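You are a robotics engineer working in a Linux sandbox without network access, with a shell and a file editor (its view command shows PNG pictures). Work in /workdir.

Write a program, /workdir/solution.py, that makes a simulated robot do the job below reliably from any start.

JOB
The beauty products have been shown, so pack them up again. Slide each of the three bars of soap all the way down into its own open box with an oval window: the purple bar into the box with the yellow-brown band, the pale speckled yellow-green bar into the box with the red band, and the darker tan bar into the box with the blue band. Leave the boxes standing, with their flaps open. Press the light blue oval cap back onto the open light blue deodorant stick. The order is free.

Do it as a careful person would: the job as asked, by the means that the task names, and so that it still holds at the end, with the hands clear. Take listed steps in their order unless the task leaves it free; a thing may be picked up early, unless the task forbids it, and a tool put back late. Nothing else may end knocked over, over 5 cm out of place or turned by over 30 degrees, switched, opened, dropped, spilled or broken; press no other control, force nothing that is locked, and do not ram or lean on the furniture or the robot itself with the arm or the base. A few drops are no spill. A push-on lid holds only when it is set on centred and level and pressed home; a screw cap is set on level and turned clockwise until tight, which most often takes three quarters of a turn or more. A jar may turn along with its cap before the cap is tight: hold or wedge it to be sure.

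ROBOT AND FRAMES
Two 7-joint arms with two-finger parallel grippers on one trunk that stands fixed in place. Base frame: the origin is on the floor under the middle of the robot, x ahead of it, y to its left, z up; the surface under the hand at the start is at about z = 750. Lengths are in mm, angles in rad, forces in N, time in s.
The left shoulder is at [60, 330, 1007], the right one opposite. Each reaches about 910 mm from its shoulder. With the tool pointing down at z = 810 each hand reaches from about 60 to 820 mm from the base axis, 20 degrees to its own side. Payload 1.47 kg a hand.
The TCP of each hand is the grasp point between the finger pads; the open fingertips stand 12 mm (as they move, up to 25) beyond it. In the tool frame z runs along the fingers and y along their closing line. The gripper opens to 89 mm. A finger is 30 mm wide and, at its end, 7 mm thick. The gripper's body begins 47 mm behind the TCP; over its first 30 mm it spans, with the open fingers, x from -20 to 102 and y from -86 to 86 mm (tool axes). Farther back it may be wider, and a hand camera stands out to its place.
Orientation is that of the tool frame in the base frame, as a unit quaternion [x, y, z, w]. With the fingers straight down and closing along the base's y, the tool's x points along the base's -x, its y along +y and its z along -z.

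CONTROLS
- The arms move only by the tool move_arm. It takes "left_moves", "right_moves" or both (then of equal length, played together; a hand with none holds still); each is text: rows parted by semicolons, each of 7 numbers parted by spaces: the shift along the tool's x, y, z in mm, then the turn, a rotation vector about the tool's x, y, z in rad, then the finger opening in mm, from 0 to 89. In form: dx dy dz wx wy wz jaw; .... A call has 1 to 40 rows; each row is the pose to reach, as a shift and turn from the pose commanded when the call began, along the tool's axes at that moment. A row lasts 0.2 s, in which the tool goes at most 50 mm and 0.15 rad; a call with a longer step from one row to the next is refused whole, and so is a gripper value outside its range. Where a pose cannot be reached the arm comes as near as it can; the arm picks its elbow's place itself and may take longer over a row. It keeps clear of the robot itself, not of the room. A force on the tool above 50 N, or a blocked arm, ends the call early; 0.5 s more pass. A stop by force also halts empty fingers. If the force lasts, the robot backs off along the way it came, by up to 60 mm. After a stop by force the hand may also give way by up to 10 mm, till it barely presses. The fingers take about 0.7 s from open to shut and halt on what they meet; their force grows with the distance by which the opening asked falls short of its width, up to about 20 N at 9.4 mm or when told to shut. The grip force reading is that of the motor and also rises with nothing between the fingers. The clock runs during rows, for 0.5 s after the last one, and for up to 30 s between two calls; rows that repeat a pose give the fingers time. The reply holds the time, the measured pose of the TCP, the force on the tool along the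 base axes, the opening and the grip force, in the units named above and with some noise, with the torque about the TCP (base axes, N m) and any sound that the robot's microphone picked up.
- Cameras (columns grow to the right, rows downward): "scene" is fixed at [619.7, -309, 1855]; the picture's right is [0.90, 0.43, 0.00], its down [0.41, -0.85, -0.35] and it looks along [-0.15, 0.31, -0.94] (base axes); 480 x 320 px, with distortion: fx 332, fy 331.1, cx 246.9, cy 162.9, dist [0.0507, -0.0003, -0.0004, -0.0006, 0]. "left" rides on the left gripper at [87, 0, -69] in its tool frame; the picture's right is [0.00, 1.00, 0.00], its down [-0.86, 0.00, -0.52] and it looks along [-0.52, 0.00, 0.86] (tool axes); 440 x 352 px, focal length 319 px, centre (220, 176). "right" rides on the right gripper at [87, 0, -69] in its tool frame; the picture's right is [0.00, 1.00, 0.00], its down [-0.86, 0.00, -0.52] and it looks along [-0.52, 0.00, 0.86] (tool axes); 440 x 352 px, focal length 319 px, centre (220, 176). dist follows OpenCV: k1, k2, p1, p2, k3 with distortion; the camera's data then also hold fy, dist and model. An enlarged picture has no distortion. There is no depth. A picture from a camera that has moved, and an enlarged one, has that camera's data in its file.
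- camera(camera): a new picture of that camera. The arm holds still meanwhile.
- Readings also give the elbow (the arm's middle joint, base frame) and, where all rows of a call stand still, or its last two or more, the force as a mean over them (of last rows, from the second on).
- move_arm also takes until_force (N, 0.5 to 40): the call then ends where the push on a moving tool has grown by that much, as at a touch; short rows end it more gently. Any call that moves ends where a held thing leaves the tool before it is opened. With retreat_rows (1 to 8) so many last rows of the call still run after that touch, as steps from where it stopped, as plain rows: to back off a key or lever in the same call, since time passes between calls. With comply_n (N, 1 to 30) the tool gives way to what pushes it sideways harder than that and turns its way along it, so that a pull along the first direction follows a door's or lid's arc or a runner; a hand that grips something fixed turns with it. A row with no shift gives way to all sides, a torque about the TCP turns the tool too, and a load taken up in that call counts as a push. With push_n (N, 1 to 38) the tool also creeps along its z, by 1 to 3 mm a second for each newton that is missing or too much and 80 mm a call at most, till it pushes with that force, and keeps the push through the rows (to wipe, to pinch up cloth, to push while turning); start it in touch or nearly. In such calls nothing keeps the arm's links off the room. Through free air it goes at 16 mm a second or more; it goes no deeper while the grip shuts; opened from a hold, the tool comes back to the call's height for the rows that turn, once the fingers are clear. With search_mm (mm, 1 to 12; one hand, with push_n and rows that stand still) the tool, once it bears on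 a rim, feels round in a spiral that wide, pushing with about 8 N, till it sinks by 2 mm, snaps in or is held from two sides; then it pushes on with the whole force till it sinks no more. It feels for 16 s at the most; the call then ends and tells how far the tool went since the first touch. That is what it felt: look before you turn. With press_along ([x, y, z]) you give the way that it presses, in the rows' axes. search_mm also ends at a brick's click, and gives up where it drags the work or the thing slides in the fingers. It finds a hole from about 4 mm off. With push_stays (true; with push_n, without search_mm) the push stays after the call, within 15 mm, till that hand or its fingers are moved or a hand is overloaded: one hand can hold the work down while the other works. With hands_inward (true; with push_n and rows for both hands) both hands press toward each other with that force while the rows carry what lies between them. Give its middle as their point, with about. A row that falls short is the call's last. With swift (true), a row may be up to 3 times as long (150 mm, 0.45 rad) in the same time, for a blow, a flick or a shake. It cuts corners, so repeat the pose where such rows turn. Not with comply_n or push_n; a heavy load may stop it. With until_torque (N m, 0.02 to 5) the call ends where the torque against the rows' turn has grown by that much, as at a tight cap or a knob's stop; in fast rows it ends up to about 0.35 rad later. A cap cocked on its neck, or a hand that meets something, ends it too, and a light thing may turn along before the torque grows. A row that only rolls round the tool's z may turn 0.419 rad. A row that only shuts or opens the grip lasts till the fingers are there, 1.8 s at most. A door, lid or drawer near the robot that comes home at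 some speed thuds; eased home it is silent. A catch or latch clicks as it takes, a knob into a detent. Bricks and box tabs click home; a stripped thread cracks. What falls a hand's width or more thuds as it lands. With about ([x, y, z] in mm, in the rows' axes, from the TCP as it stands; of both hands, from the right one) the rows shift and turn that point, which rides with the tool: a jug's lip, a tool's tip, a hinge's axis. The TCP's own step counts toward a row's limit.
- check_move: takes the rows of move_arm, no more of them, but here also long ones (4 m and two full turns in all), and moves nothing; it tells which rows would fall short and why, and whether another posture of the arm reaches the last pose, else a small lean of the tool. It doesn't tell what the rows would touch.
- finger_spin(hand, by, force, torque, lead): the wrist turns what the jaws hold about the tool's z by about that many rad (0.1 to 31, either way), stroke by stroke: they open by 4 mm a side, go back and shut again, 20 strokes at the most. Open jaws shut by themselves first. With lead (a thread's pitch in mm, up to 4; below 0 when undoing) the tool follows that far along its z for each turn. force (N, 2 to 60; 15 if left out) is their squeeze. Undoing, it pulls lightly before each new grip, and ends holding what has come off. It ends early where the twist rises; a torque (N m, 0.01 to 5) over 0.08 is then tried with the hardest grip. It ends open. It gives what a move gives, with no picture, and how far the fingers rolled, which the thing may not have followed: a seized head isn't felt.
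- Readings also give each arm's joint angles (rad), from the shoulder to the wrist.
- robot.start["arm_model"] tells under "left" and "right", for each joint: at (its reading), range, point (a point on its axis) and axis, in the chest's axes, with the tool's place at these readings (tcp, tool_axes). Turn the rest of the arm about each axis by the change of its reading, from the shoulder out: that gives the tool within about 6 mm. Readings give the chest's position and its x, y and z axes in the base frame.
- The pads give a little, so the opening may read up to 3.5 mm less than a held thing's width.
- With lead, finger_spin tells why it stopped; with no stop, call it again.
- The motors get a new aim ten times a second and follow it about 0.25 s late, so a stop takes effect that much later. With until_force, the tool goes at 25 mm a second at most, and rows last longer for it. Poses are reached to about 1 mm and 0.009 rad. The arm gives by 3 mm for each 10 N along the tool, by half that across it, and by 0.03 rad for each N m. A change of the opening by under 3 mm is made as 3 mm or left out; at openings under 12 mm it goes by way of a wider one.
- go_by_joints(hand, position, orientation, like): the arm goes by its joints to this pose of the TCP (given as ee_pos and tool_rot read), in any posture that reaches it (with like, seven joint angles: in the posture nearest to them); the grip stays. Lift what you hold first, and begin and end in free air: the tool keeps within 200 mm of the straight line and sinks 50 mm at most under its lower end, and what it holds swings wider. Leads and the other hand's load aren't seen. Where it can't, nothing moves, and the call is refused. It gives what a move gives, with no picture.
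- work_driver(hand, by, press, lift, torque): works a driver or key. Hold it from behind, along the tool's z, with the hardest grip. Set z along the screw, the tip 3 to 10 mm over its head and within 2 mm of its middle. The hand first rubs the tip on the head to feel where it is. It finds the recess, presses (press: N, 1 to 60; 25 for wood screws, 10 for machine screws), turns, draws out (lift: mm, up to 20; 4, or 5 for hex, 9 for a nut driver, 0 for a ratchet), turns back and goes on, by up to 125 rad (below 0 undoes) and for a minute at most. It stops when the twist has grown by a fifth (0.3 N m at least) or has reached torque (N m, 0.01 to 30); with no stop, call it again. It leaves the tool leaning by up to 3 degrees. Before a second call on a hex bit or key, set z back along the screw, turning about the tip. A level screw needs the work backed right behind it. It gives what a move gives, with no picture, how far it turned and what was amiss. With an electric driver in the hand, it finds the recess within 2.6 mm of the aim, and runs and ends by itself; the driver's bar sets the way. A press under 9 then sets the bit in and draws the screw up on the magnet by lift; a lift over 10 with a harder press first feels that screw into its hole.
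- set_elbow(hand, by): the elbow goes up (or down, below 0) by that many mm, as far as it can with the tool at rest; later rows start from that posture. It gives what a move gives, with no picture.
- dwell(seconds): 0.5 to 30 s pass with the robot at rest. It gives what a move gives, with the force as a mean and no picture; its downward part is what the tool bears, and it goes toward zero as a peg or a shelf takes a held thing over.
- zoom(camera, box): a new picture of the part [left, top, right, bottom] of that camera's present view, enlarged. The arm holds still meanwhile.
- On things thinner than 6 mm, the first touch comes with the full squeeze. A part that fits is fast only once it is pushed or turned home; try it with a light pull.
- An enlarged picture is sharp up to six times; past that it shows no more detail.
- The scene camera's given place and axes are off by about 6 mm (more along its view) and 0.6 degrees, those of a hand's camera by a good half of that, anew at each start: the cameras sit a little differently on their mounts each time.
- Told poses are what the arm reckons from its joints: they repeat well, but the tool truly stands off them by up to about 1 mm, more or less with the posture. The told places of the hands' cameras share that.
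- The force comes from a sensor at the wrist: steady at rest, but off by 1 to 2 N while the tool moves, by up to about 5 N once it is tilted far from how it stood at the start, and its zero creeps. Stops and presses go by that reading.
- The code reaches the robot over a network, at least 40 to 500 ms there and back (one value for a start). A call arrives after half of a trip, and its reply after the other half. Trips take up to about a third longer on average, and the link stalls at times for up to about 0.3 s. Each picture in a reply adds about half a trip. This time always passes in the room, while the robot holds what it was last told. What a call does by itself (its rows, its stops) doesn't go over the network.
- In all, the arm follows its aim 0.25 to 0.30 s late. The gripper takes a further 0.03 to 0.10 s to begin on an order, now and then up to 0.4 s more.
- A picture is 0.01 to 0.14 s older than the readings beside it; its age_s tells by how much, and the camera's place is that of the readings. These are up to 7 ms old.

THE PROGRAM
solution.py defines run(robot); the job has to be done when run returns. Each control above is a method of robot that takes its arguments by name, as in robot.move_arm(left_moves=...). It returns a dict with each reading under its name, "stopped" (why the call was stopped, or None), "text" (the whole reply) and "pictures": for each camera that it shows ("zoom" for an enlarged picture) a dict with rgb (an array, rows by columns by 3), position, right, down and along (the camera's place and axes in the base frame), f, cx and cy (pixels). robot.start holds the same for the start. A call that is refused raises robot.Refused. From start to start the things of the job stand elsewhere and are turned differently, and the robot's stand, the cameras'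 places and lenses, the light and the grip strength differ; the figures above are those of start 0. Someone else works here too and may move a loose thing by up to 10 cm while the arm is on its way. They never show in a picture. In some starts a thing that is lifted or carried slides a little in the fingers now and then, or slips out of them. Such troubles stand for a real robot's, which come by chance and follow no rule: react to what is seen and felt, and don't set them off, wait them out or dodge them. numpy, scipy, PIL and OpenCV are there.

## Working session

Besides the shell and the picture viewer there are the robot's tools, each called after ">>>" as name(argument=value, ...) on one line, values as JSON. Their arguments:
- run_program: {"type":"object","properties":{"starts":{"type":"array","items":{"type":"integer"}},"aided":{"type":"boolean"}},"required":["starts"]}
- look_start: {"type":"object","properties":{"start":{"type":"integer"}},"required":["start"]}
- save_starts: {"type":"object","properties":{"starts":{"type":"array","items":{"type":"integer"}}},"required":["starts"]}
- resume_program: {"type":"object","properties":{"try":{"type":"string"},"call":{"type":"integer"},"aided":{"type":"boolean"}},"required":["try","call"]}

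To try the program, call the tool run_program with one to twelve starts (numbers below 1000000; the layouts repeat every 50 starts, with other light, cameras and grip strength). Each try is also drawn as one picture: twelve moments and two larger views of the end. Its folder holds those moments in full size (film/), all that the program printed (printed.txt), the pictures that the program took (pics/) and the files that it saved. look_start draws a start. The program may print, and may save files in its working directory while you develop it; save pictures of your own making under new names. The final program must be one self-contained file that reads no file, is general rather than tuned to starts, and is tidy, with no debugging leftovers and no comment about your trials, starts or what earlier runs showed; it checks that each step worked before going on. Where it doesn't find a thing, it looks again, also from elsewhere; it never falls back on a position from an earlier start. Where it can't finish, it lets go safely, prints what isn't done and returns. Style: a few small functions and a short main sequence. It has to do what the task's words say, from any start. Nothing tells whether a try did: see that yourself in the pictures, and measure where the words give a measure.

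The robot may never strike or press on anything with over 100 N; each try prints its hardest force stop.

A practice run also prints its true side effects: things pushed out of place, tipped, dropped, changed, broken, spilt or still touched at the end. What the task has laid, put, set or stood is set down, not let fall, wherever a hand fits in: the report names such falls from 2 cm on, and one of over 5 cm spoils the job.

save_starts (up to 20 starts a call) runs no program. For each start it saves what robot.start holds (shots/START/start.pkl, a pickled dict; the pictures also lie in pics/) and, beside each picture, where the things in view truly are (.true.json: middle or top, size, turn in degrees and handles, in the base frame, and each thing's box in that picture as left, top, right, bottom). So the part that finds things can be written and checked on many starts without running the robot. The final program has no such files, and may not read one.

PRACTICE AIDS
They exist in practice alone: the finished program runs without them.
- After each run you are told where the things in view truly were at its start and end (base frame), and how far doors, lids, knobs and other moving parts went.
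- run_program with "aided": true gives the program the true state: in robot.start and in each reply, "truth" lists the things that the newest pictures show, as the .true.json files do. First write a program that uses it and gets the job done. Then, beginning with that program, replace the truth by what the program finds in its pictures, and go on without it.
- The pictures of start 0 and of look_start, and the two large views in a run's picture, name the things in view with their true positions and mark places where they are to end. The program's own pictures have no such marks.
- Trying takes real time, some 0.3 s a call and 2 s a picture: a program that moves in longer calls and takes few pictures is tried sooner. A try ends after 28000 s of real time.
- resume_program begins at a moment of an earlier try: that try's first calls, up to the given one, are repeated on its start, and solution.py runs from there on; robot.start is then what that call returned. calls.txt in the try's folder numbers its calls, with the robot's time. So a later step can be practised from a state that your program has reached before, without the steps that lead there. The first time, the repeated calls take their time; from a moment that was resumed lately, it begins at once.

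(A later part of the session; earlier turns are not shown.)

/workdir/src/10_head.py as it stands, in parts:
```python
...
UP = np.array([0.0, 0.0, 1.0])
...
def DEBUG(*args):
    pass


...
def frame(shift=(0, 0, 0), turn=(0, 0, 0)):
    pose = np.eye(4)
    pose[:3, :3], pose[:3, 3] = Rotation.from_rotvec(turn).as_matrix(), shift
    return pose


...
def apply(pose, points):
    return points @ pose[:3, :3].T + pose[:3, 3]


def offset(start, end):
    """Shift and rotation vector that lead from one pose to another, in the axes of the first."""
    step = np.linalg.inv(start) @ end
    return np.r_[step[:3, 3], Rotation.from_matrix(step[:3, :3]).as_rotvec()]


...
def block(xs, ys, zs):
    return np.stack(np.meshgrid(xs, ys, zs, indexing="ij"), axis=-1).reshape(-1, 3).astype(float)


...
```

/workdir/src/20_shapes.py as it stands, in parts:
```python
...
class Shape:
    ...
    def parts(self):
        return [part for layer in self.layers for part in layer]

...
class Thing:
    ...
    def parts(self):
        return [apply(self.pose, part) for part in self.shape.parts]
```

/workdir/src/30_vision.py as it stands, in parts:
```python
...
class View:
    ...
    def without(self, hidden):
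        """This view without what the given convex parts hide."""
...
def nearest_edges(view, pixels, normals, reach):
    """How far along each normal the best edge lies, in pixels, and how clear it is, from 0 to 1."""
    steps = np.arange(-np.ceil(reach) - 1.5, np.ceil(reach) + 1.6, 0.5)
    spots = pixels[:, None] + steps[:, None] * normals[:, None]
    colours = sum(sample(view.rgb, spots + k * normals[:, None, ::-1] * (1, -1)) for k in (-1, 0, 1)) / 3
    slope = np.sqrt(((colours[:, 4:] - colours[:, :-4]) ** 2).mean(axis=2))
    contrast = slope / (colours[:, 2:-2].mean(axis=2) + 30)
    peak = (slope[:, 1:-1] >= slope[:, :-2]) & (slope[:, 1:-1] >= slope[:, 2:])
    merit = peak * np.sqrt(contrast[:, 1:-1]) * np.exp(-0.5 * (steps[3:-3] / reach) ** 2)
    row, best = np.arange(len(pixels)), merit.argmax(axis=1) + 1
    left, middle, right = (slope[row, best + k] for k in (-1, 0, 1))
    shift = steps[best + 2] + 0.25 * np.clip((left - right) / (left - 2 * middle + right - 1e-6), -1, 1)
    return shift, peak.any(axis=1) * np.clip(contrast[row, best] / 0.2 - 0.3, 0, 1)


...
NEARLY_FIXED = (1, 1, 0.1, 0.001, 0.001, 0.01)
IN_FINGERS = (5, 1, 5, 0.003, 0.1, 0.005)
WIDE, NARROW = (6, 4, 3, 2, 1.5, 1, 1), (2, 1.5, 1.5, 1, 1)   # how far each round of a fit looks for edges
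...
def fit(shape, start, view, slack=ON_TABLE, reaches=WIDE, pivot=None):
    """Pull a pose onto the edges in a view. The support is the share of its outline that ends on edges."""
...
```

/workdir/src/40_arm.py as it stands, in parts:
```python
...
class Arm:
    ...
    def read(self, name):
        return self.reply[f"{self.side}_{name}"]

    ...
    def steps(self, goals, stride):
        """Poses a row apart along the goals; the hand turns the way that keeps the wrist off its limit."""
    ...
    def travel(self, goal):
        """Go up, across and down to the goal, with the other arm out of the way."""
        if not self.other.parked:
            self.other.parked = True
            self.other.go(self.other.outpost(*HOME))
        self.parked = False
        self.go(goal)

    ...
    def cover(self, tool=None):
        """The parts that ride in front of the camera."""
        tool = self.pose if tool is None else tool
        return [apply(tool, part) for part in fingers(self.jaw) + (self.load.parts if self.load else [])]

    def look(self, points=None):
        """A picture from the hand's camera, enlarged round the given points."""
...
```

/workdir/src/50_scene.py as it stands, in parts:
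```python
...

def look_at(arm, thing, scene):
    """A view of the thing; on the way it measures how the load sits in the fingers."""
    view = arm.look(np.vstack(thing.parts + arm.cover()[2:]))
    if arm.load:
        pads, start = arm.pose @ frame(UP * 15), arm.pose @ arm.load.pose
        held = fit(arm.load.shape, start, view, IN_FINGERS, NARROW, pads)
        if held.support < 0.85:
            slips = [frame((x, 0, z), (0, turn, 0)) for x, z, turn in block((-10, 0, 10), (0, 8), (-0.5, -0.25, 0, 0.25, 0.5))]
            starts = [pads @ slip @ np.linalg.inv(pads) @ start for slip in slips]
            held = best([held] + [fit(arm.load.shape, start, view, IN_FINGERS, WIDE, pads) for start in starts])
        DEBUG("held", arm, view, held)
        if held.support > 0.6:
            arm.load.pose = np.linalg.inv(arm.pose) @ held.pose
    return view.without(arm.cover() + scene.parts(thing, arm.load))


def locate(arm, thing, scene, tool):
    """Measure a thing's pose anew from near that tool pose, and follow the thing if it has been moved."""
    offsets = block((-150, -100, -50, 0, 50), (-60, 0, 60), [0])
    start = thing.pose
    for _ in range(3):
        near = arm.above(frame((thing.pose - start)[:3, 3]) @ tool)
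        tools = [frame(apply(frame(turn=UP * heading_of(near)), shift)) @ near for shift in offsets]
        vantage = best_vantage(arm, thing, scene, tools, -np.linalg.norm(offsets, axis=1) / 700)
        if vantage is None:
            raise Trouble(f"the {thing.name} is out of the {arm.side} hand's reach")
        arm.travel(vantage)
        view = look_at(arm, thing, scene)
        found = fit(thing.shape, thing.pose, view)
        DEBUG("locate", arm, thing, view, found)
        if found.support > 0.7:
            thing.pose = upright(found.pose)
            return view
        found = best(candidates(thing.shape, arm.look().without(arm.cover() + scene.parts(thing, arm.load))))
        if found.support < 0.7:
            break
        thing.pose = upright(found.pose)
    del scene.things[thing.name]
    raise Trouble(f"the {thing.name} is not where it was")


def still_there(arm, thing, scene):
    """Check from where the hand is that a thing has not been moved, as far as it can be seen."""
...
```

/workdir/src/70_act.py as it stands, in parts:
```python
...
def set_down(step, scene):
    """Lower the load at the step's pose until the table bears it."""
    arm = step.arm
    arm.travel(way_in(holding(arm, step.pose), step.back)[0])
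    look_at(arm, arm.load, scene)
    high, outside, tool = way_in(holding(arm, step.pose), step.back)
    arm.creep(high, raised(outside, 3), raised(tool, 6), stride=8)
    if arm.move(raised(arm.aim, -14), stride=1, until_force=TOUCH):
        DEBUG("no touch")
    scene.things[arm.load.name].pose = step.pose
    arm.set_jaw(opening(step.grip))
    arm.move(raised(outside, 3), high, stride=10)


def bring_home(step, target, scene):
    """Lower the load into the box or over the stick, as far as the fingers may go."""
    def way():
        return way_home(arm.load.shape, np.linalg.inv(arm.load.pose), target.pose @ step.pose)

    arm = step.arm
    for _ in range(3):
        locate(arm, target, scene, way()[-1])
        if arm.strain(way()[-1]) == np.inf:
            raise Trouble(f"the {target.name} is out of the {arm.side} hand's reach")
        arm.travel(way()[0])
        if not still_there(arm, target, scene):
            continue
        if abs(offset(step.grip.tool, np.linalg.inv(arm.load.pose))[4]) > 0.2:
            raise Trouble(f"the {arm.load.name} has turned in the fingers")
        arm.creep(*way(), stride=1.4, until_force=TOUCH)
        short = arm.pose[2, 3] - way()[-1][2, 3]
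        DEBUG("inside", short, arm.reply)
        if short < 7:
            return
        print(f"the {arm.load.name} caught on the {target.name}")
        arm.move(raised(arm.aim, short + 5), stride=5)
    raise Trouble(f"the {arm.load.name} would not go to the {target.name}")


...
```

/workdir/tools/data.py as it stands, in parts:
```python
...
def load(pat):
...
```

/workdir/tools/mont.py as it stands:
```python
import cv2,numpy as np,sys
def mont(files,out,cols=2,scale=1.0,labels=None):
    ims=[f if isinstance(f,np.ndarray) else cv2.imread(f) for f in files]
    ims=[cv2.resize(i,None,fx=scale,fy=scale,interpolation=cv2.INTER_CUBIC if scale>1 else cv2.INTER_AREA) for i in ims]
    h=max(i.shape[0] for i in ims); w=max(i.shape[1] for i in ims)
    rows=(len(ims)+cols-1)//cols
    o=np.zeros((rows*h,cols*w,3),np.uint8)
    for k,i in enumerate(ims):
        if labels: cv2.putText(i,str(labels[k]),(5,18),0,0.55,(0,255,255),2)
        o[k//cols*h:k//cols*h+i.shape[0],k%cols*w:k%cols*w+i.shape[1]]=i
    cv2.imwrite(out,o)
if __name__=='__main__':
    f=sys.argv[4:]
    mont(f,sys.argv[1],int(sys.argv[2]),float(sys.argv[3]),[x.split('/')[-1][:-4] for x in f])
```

```bash
cd /workdir; cat runs/014_*/dbg.txt | grep -v inspect | cut -c1-200
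```

```text
31 t68 cpu12 calibrate right [ 0.58 -1.35  3.04 -0.06 -0.06 -0.04]
31 t68 cpu12 found blue box -0.13  vs oatmeal soap box [-0.4  0.4  0.4] dyaw 0.7 tilt 0
31 t68 cpu12 calibrate left [ 0.74 -3.54  0.38 -1.13 -0.1  -0.06]
31 t68 cpu12 found yellow-brown box 0.13  vs lavender soap box [-3.5 -1.4  0.4] dyaw 0.5 tilt 0
31 t68 cpu12 calibrate left [-0.35 -1.73  1.57 -0.7  -0.03 -0.21]
31 t68 cpu12 found red box 0.24  vs mint soap box [ 1.2 -1.4  0.4] dyaw -0.6 tilt 0
35 t78 cpu16 calibrate left [ 0.31 -1.52  3.17 -0.86 -0.2  -0.11]
35 t78 cpu16 found stick -0.04  vs deodorant stick [ 1.1 -0.5  0. ] dyaw 0.9 tilt 0
50 t116 cpu19 calibrate right [ 0.22 -1.32  3.34 -0.07 -0.   -0.  ]
50 t116 cpu19 found tan soap 0.01  vs oatmeal soap [-0.6  0.8 -0.1] dyaw 0.2 tilt 0
50 t116 cpu20 calibrate left [ 0.98  0.53  4.22 -0.65 -0.24 -0.12]
50 t116 cpu20 found purple soap 0.24  vs lavender soap [-0.6 -0.1 -0.1] dyaw 0.4 tilt 0
50 t116 cpu20 calibrate right [ 0.28 -1.46  3.43 -0.14 -0.03 -0.01]
50 t116 cpu20 found speckled soap -0.05  vs mint soap [-0.8  0.6 -0.1] dyaw 0.3 tilt 0
55 t129 cpu23 calibrate left [ 1.    1.36  4.16 -0.49 -0.24 -0.1 ]
55 t129 cpu23 found cap -0.14  vs deodorant cap [ 0.1 -0.3 -0.5] dyaw 0.4 tilt 0
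55 t129 cpu30 plan pur:rT0(0.0+0.1)
58 t144 cpu30 locate r purple soap 1.00 seen 1.00 [ 0.3   0.26  0.01  0.    0.   -0.18]  vs lavender soap [-0.5  0.3 -0.1] dyaw 0.2 tilt 0
60 t146 cpu30 check r purple soap 0.90 seen 1.00 [-0.16  0.1  -0.02  0.    0.    0.01]  vs lavender soap [-0.7  0.3 -0.1] dyaw 0.3 tilt 0
65 t154 cpu30 held 0.97 [ 1.18 -0.02 -1.48  0.06  0.11  0.27] (403.7 -135.7 882.1 | 93.8 tilt 0.1)  vs lavender soap [-0.3  0.3 -1. ] dyaw 0.8 tilt 0
65 t154 cpu30 locate r yellow-brown box 0.88 seen 1.00 [-1.2   1.88  0.08 -0.03 -0.    0.34]  vs lavender soap box [-1.7 -0.   0.4] dyaw 0.9 tilt 0
67 t156 cpu30 held 0.93 [-0.08  0.06 -0.14  0.04  0.06  0.08] (465.4 -128.7 829.1 | 94.0 tilt 8.2)  vs lavender soap [-0.2  1.4 -1.2] dyaw -0.0 tilt 8
67 t156 cpu30 check r yellow-brown box 0.89 seen 0.50 [-0.55 -0.04 -0.02 -0.    0.   -0.07]  vs lavender soap box [-1.8  0.5  0.3] dyaw 0.8 tilt 0
69 t166 cpu30 inside -0.07826010128690086 {'stopped': None, 'left_contact_force': [-0.4, -0.1, -0.2], 'right_contact_force': [0.0, 0.2, -1.1]}
73 t170 cpu30 locate r yellow-brown box 0.99 seen 1.00 [ 2.37  0.4  -0.06  0.01 -0.02 -0.28]  vs lavender soap box [-0.2  0.6  0.3] dyaw 0.6 tilt 0
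73 t170 cpu30 pic home
73 t170 cpu32 plan tan:lT30(0.5+0.2)
76 t181 cpu32 locate l tan soap 1.00 seen 1.00 [-0.67 -0.57  0.03 -0.   -0.    0.12]  vs oatmeal soap [-0.7 -0.  -0.1] dyaw 0.3 tilt 0
78 t182 cpu32 check l tan soap 1.00 seen 1.00 [-0.43  0.13 -0.01  0.    0.01 -0.  ]  vs oatmeal soap [-1.1 -0.2 -0.1] dyaw 0.3 tilt 0
83 t190 cpu32 held 0.91 [-1.1   0.13 -0.48  0.04  0.16  0.13] (621.4 -38.0 881.5 | 86.1 tilt 0.4)  vs oatmeal soap [-0.5 -0.8 -1.6] dyaw 0.1 tilt 0
83 t190 cpu32 locate l blue box 0.89 seen 1.00 [ 0.84 -2.06  0.07 -0.   -0.01  0.72]  vs oatmeal soap box [1.8 1.1 0.4] dyaw 1.4 tilt 0
85 t192 cpu32 held 0.87 [ 1.65  0.03 -0.69  0.05 -1.82  0.18] (616.3 -136.0 828.1 | 86.5 tilt 6.2)  vs oatmeal soap [-0.6 -0.  -2.2] dyaw 0.5 tilt 8
85 t192 cpu32 check l blue box 0.99 seen 0.26 [-1.72  0.57  0.    0.    0.   -0.51]  vs oatmeal soap box [ 1.1 -0.6  0.4] dyaw 0.9 tilt 0
86 t196 cpu32 inside 41.20672645056038 {'stopped': "stopped in row 14 (left hand): the force on the tool changed by as much as was asked; the commanded pose now lies on the row's line, as far along as
89 t200 cpu32 held 0.92 [-0.51  0.06  0.67  0.01  0.69  0.02] (622.4 -36.6 879.9 | 86.8 tilt 1.2)  vs oatmeal soap [-0.3 -0.1 -2.2] dyaw 0.8 tilt 2
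89 t200 cpu32 locate l blue box 0.86 seen 1.00 [-0.07  1.24  0.09  0.   -0.   -0.18]  vs oatmeal soap box [0.5 1.1 0.4] dyaw 0.3 tilt 0
91 t202 cpu32 held 0.88 [ 0.74 -0.   -0.24  0.02 -0.83  0.09] (614.7 -138.3 826.0 | 86.8 tilt 7.2)  vs oatmeal soap [ 0.2  0.2 -2.3] dyaw 0.8 tilt 9
91 t202 cpu32 check l blue box 1.00 seen 0.25 [-1.23  0.4   0.    0.    0.   -0.05]  vs oatmeal soap box [ 0.  -0.1  0.4] dyaw 0.2 tilt 0
93 t213 cpu32 inside -0.1051046907083446 {'stopped': None, 'left_contact_force': [0.9, 0.0, -0.7], 'right_contact_force': [0.1, 0.1, 0.3]}
97 t216 cpu32 locate l blue box 0.99 seen 1.00 [-0.42 -0.29 -0.13 -0.01  0.02 -0.2 ]  vs oatmeal soap box [-0.2 -1.3  0.2] dyaw 0.1 tilt 0
97 t216 cpu32 pic home
97 t216 cpu34 plan spe:lT45(0.6+0.8)
99 t220 cpu34 locate l speckled soap 1.00 seen 1.00 [-1.16 -0.18  0.    0.    0.    0.04]  vs mint soap [-0.2 -0.5 -0.1] dyaw 0.3 tilt 0
101 t223 cpu34 check l speckled soap 1.00 seen 0.84 [ 0.36 -0.36  0.01 -0.   -0.   -0.02]  vs mint soap [-0.   0.  -0.1] dyaw 0.3 tilt 0
106 t233 cpu34 held 0.86 [-0.02  0.13 -0.8  -0.04  0.69 -0.09] (697.9 111.9 878.0 | 98.6 tilt 0.9)  vs mint soap [ 0.1 -0.7 -1.1] dyaw 0.6 tilt 1
106 t233 cpu34 locate l red box 0.69 seen 1.00 [-2.39 -2.61  0.12 -0.05 -0.03  0.91]  vs mint soap box [-1.7  0.6  0.5] dyaw 0.3 tilt 0
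109 t235 cpu34 held 0.88 [-0.03 -0.01 -0.18 -0.02  0.04 -0.04] (694.8 116.1 878.9 | 98.6 tilt 0.9)  vs mint soap [-0.1 -1.5 -1.2] dyaw 0.6 tilt 1
109 t235 cpu34 locate l red box 0.67 seen 1.00 [ 0.91  1.13  0.11 -0.05 -0.02 -0.34]  vs mint soap box [-1.6  0.4  0.5] dyaw 0.0 tilt 0
112 t237 cpu35 held 0.88 [-0.16  0.   -0.1  -0.01  0.16 -0.02] (694.8 115.8 878.8 | 98.6 tilt 1.0)  vs mint soap [-0.1 -0.7 -1.3] dyaw 0.6 tilt 1
112 t237 cpu35 locate l red box 0.66 seen 1.00 [ 0.59  1.08  0.12 -0.05 -0.02 -0.16]  vs mint soap box [-1.5  0.7  0.5] dyaw 0.1 tilt 0
115 t241 cpu35 held 0.90 [-0.26  0.02 -0.43  0.01  0.25  0.03] (374.2 -347.0 781.8 | 111.6 tilt 0.6)  vs mint soap [ 0.3 -0.7 -2.3] dyaw 0.6 tilt 1
141 t289 cpu45 calibrate left [ 0.63  1.69  4.3  -0.4  -0.2  -0.2 ]
141 t289 cpu45 found red box 0.45  vs mint soap box [0.1 0.2 0.4] dyaw 0.3 tilt 0
141 t289 cpu47 plan spe:lT45(0.6+0.7)
143 t296 cpu47 locate l speckled soap 1.00 seen 1.00 [-0.27  0.76  0.01  0.    0.    0.04]  vs mint soap [-0.4 -1.  -0.1] dyaw 0.3 tilt 0
145 t297 cpu47 check l speckled soap 1.00 seen 0.86 [ 1.2   0.74  0.01  0.   -0.   -0.02]  vs mint soap [-1.5 -0.1 -0.1] dyaw 0.3 tilt 0
150 t306 cpu48 held 0.83 [ 2.15 -0.07 -1.54  0.01 -3.25  0.03] (695.1 116.4 883.0 | 99.5 tilt 3.5)  vs mint soap [ 0.4 -0.3 -1.2] dyaw 0.5 tilt 1
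150 t306 cpu48 locate l red box 0.58 seen 1.00 [ 0.17 -1.52  0.1  -0.05 -0.04 -0.3 ]  vs mint soap box [-1.4 -0.2  0.4] dyaw 0.0 tilt 0
153 t308 cpu48 held 0.90 [-2.21 -0.01  0.6   0.01  3.17  0.01] (692.6 115.0 887.3 | 99.5 tilt 0.4)  vs mint soap [ 0.5 -1.2 -0.8] dyaw 0.5 tilt 1
153 t308 cpu48 locate l red box 0.64 seen 1.00 [ 1.57  1.21  0.1  -0.06 -0.    0.23]  vs mint soap box [-1.1 -0.4  0.4] dyaw 0.6 tilt 0
156 t310 cpu48 held 0.86 [-0.37 -0.01  0.05  0.01  0.54  0.01] (692.5 114.8 884.9 | 99.5 tilt 0.2)  vs mint soap [ 0.4 -1.1 -0.2] dyaw 0.5 tilt 1
156 t310 cpu48 locate l red box 0.68 seen 1.00 [ 0.58  0.96  0.12 -0.05 -0.02  0.1 ]  vs mint soap box [-1.3  0.3  0.5] dyaw 0.3 tilt 0
159 t315 cpu49 held 0.93 [-0.58  0.08 -0.61  0.04  0.71  0.08] (372.4 -345.2 781.6 | 111.5 tilt 0.3)  vs mint soap [ 0.5 -1.  -2.5] dyaw 0.5 tilt 1
163 t322 cpu49 plan cap:lT45(1.0+1.8)
165 t328 cpu49 locate l cap 1.00 seen 1.00 [ 0.92 -0.05 -0.01 -0.    0.    0.04]  vs deodorant cap [ 0.1  0.6 -0.5] dyaw 0.5 tilt 0
167 t329 cpu49 check l cap 1.00 seen 1.00 [ 0.01  0.19 -0.03 -0.    0.   -0.02]  vs deodorant cap [-0.1  0.6 -0.5] dyaw 0.5 tilt 0
172 t340 cpu50 held 0.82 [-6.5   0.17 -0.9   0.04 33.73 -0.02] (769.4 284.8 885.1 | -53.3 tilt 33.7)  vs deodorant cap [ 1.8 -2.6 -3.2] dyaw 0.7 tilt 0
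172 t340 cpu50 locate l stick 0.99 seen 1.00 [ 1.62  1.6   0.01  0.04  0.01 -1.2 ]  vs deodorant stick [-1.1 -0.1  0. ] dyaw -0.3 tilt 0
174 t346 cpu50 held 0.86 [-0.28 -0.06  0.03 -0.03  1.61  0.01] (523.3 238.8 784.4 | 90.0 tilt 1.2)  vs deodorant cap [-0.7  4.2 -2.2] dyaw 1.0 tilt 34
178 t351 cpu50 plan cap:lT45(1.0+2.5)
180 t354 cpu50 locate l cap 1.00 seen 1.00 [12.9   0.23 -0.01 -0.    0.    0.26]  vs deodorant cap [-0.3  0.6 -0.5] dyaw 0.7 tilt 0
```

```bash
cd /workdir/runs/014_*; grep inspect dbg.txt | cut -c1-190 | head -9; F=$(ls d0[23]*inspect.jpg | head -6); python ../../tools/mont.py /workdir/view/a.png 4 1 $F d065_locate.jpg d083_locate.jpg d106_locate.jpg d085_held.jpg d172_held.jpg d174_held.jpg
```

```text
20 t45 cpu10 inspect r thing 0 1.00 seen 1.00 [-0.72 -1.13  2.84 -0.63  0.2   0.35]  vs oatmeal soap box [0.2 0.7 3.2] dyaw 1.1 tilt 0
22 t49 cpu11 inspect r thing 0 0.99 seen 1.00 [-0.6   0.21  3.75 -0.06 -0.08 -0.35]  vs oatmeal soap box [ 0.3 -0.1  4.1] dyaw 0.7 tilt 0
25 t57 cpu11 inspect l thing 1 0.98 seen 1.00 [ 4.36  3.17  1.42  0.11 -0.43  0.42]  vs lavender soap box [ 2.9 -3.4  1.8] dyaw 0.9 tilt 0
27 t61 cpu11 inspect l thing 1 0.92 seen 1.00 [-1.37 -8.41  0.94 -1.57 -0.33 -0.25]  vs lavender soap box [-4.6 -2.6  1.3] dyaw 0.7 tilt 0
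29 t66 cpu12 inspect l thing 2 0.76 seen 1.00 [ 1.02  2.65  0.83 -1.46  0.07  0.02]  vs mint soap box [ 2.4 -0.4  1.2] dyaw 0.3 tilt 0
31 t68 cpu12 inspect l thing 2 0.88 seen 1.00 [-0.06 -2.57  4.3  -1.18  1.29 -0.01]  vs mint soap box [-0.2 -1.5  4.6] dyaw 0.3 tilt 0
33 t75 cpu15 inspect l thing 0 0.97 seen 1.00 [ 1.38  1.17  2.28  0.43  0.27 -2.95]  vs deodorant stick [0.3 0.6 2.3] dyaw 0.1 tilt 0
35 t78 cpu16 inspect l thing 0 0.97 seen 1.00 [-0.49  0.28  4.41  0.56  0.65  0.33]  vs deodorant stick [0.3 0.3 4.4] dyaw 0.4 tilt 0
38 t87 cpu18 inspect r thing 0 1.00 seen 1.00 [ 2.04 -0.23  0.4   0.27  0.38  0.36]  vs oatmeal soap [-0.2  0.8  0.3] dyaw 0.1 tilt 0
```

View /workdir/view/a.png

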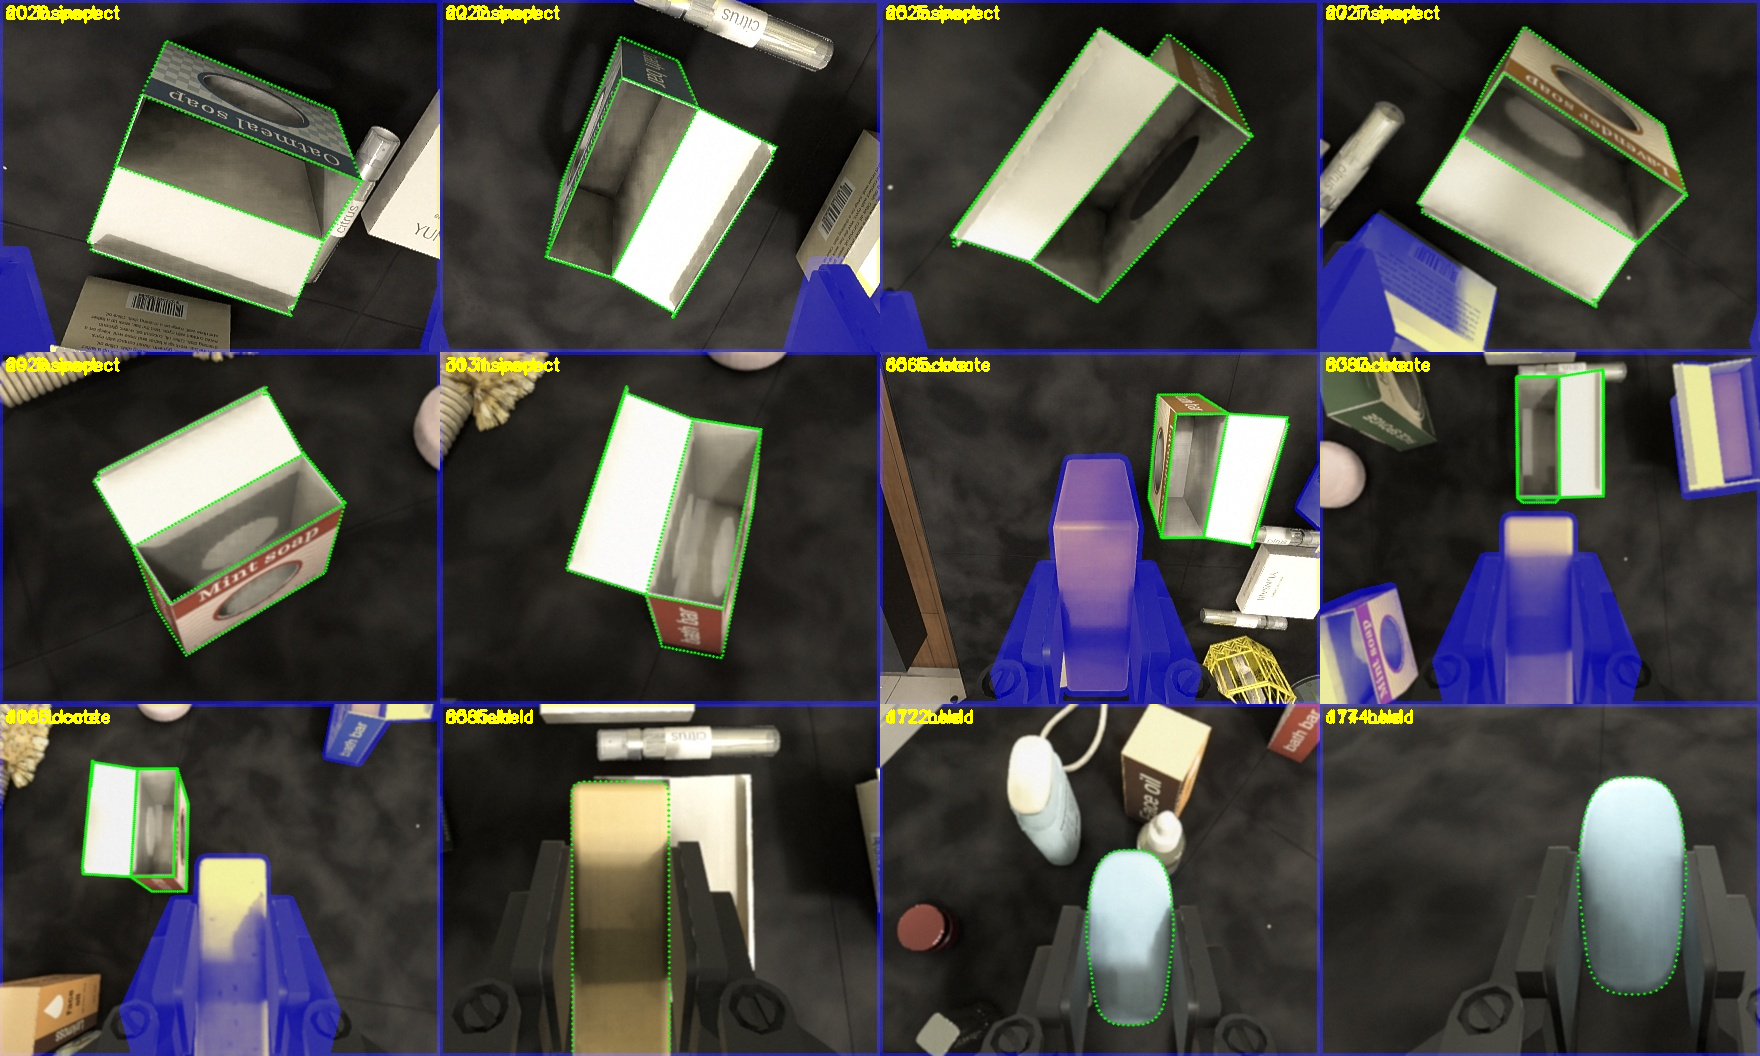

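```bash
cd /workdir; cat > tools/ed.py <<'E'
def sub(path,a,b,count=1):
    s=open(path).read(); assert a in s,(path,a); open(path,'w').write(s.replace(a,b,count))
def between(path,a,b,new):
    s=open(path).read(); i=s.index(a); j=s.index(b,i) if b else len(s); open(path,'w').write(s[:i]+new+s[j:])
H,S,V,A,C,P,X=['/workdir/src/'+n for n in ('10_head.py','20_shapes.py','30_vision.py','40_arm.py','50_scene.py','60_plan.py','70_act.py')]
E
cd tools; python - <<'E'
from ed import *
sub(V,'''    merit = peak * np.sqrt(contrast[:, 1:-1]) * np.exp(-0.5 * (steps[3:-3] / reach) ** 2)
''','''    darker = colours[:, 5:-1].sum(axis=2) < colours[:, 1:-5].sum(axis=2)
    merit = peak * np.sqrt(contrast[:, 1:-1]) * np.exp(-0.5 * (steps[3:-3] / reach) ** 2) * np.where(darker, 1, 0.6)
''')
sub(V,'IN_FINGERS = (5, 1, 5, 0.003, 0.1, 0.005)','IN_FINGERS = (5, 1, 5, 0.003, 0.05, 0.005)')
between(C,'def look_at','def locate','''def look_at(arm, thing, scene):
    """A close view of the thing, without what hides it."""
    return arm.look(np.vstack(thing.parts)).without(arm.cover() + scene.parts(thing, arm.load))


def check_load(arm):
    """See how the load sits in the fingers, and take note if it has slid."""
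    view = arm.look(apply(arm.pose @ arm.load.pose, np.vstack(arm.load.shape.parts)))
    pads, start = arm.pose @ frame(UP * 15), arm.pose @ arm.load.pose
    held = fit(arm.load.shape, start, view, IN_FINGERS, NARROW, pads)
    if held.support < 0.75:
        slips = [frame((x, 0, z), (0, turn, 0)) for x, z, turn in block((-10, 0, 10), (0, 8), (-0.5, -0.25, 0, 0.25, 0.5))]
        fits = [fit(arm.load.shape, pads @ slip @ np.linalg.inv(pads) @ start, view, IN_FINGERS, WIDE, pads) for slip in slips]
        held = max([held] + fits, key=lambda found: found.support - 0.3 * abs(offset(start, found.pose)[3:]).max())
    DEBUG("held", arm, view, held)
    if held.support > 0.6 and np.abs(offset(start, held.pose) / (3, 3, 4, 0.07, 0.07, 0.07)).max() > 1:
        DEBUG("SLID")
        arm.load.pose = np.linalg.inv(arm.pose) @ held.pose


''')
sub(C,'''        arm.travel(vantage)
''','''        arm.travel(vantage)
        if arm.load:
            check_load(arm)
''')
sub(C,'if found.support > 0.7:\n            thing.pose','if found.support > 0.65:\n            thing.pose')
sub(X,'    look_at(arm, arm.load, scene)\n','    check_load(arm)\n')
sub(X,'''        if not still_there(arm, target, scene):
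''','''        check_load(arm)
        if not still_there(arm, target, scene):
''')
E
cd ..; sh tools/build.sh; python /tmp/e5.py | tail -3
```

```text
calibrate left [-0.08  1.59  3.62  0.02  0.13  0.07]
    deodorant cap 1.00 [ 0.49  0.26 -0.02]
    deodorant cap 1.00 [ 0.21  0.29 -0.01]
```

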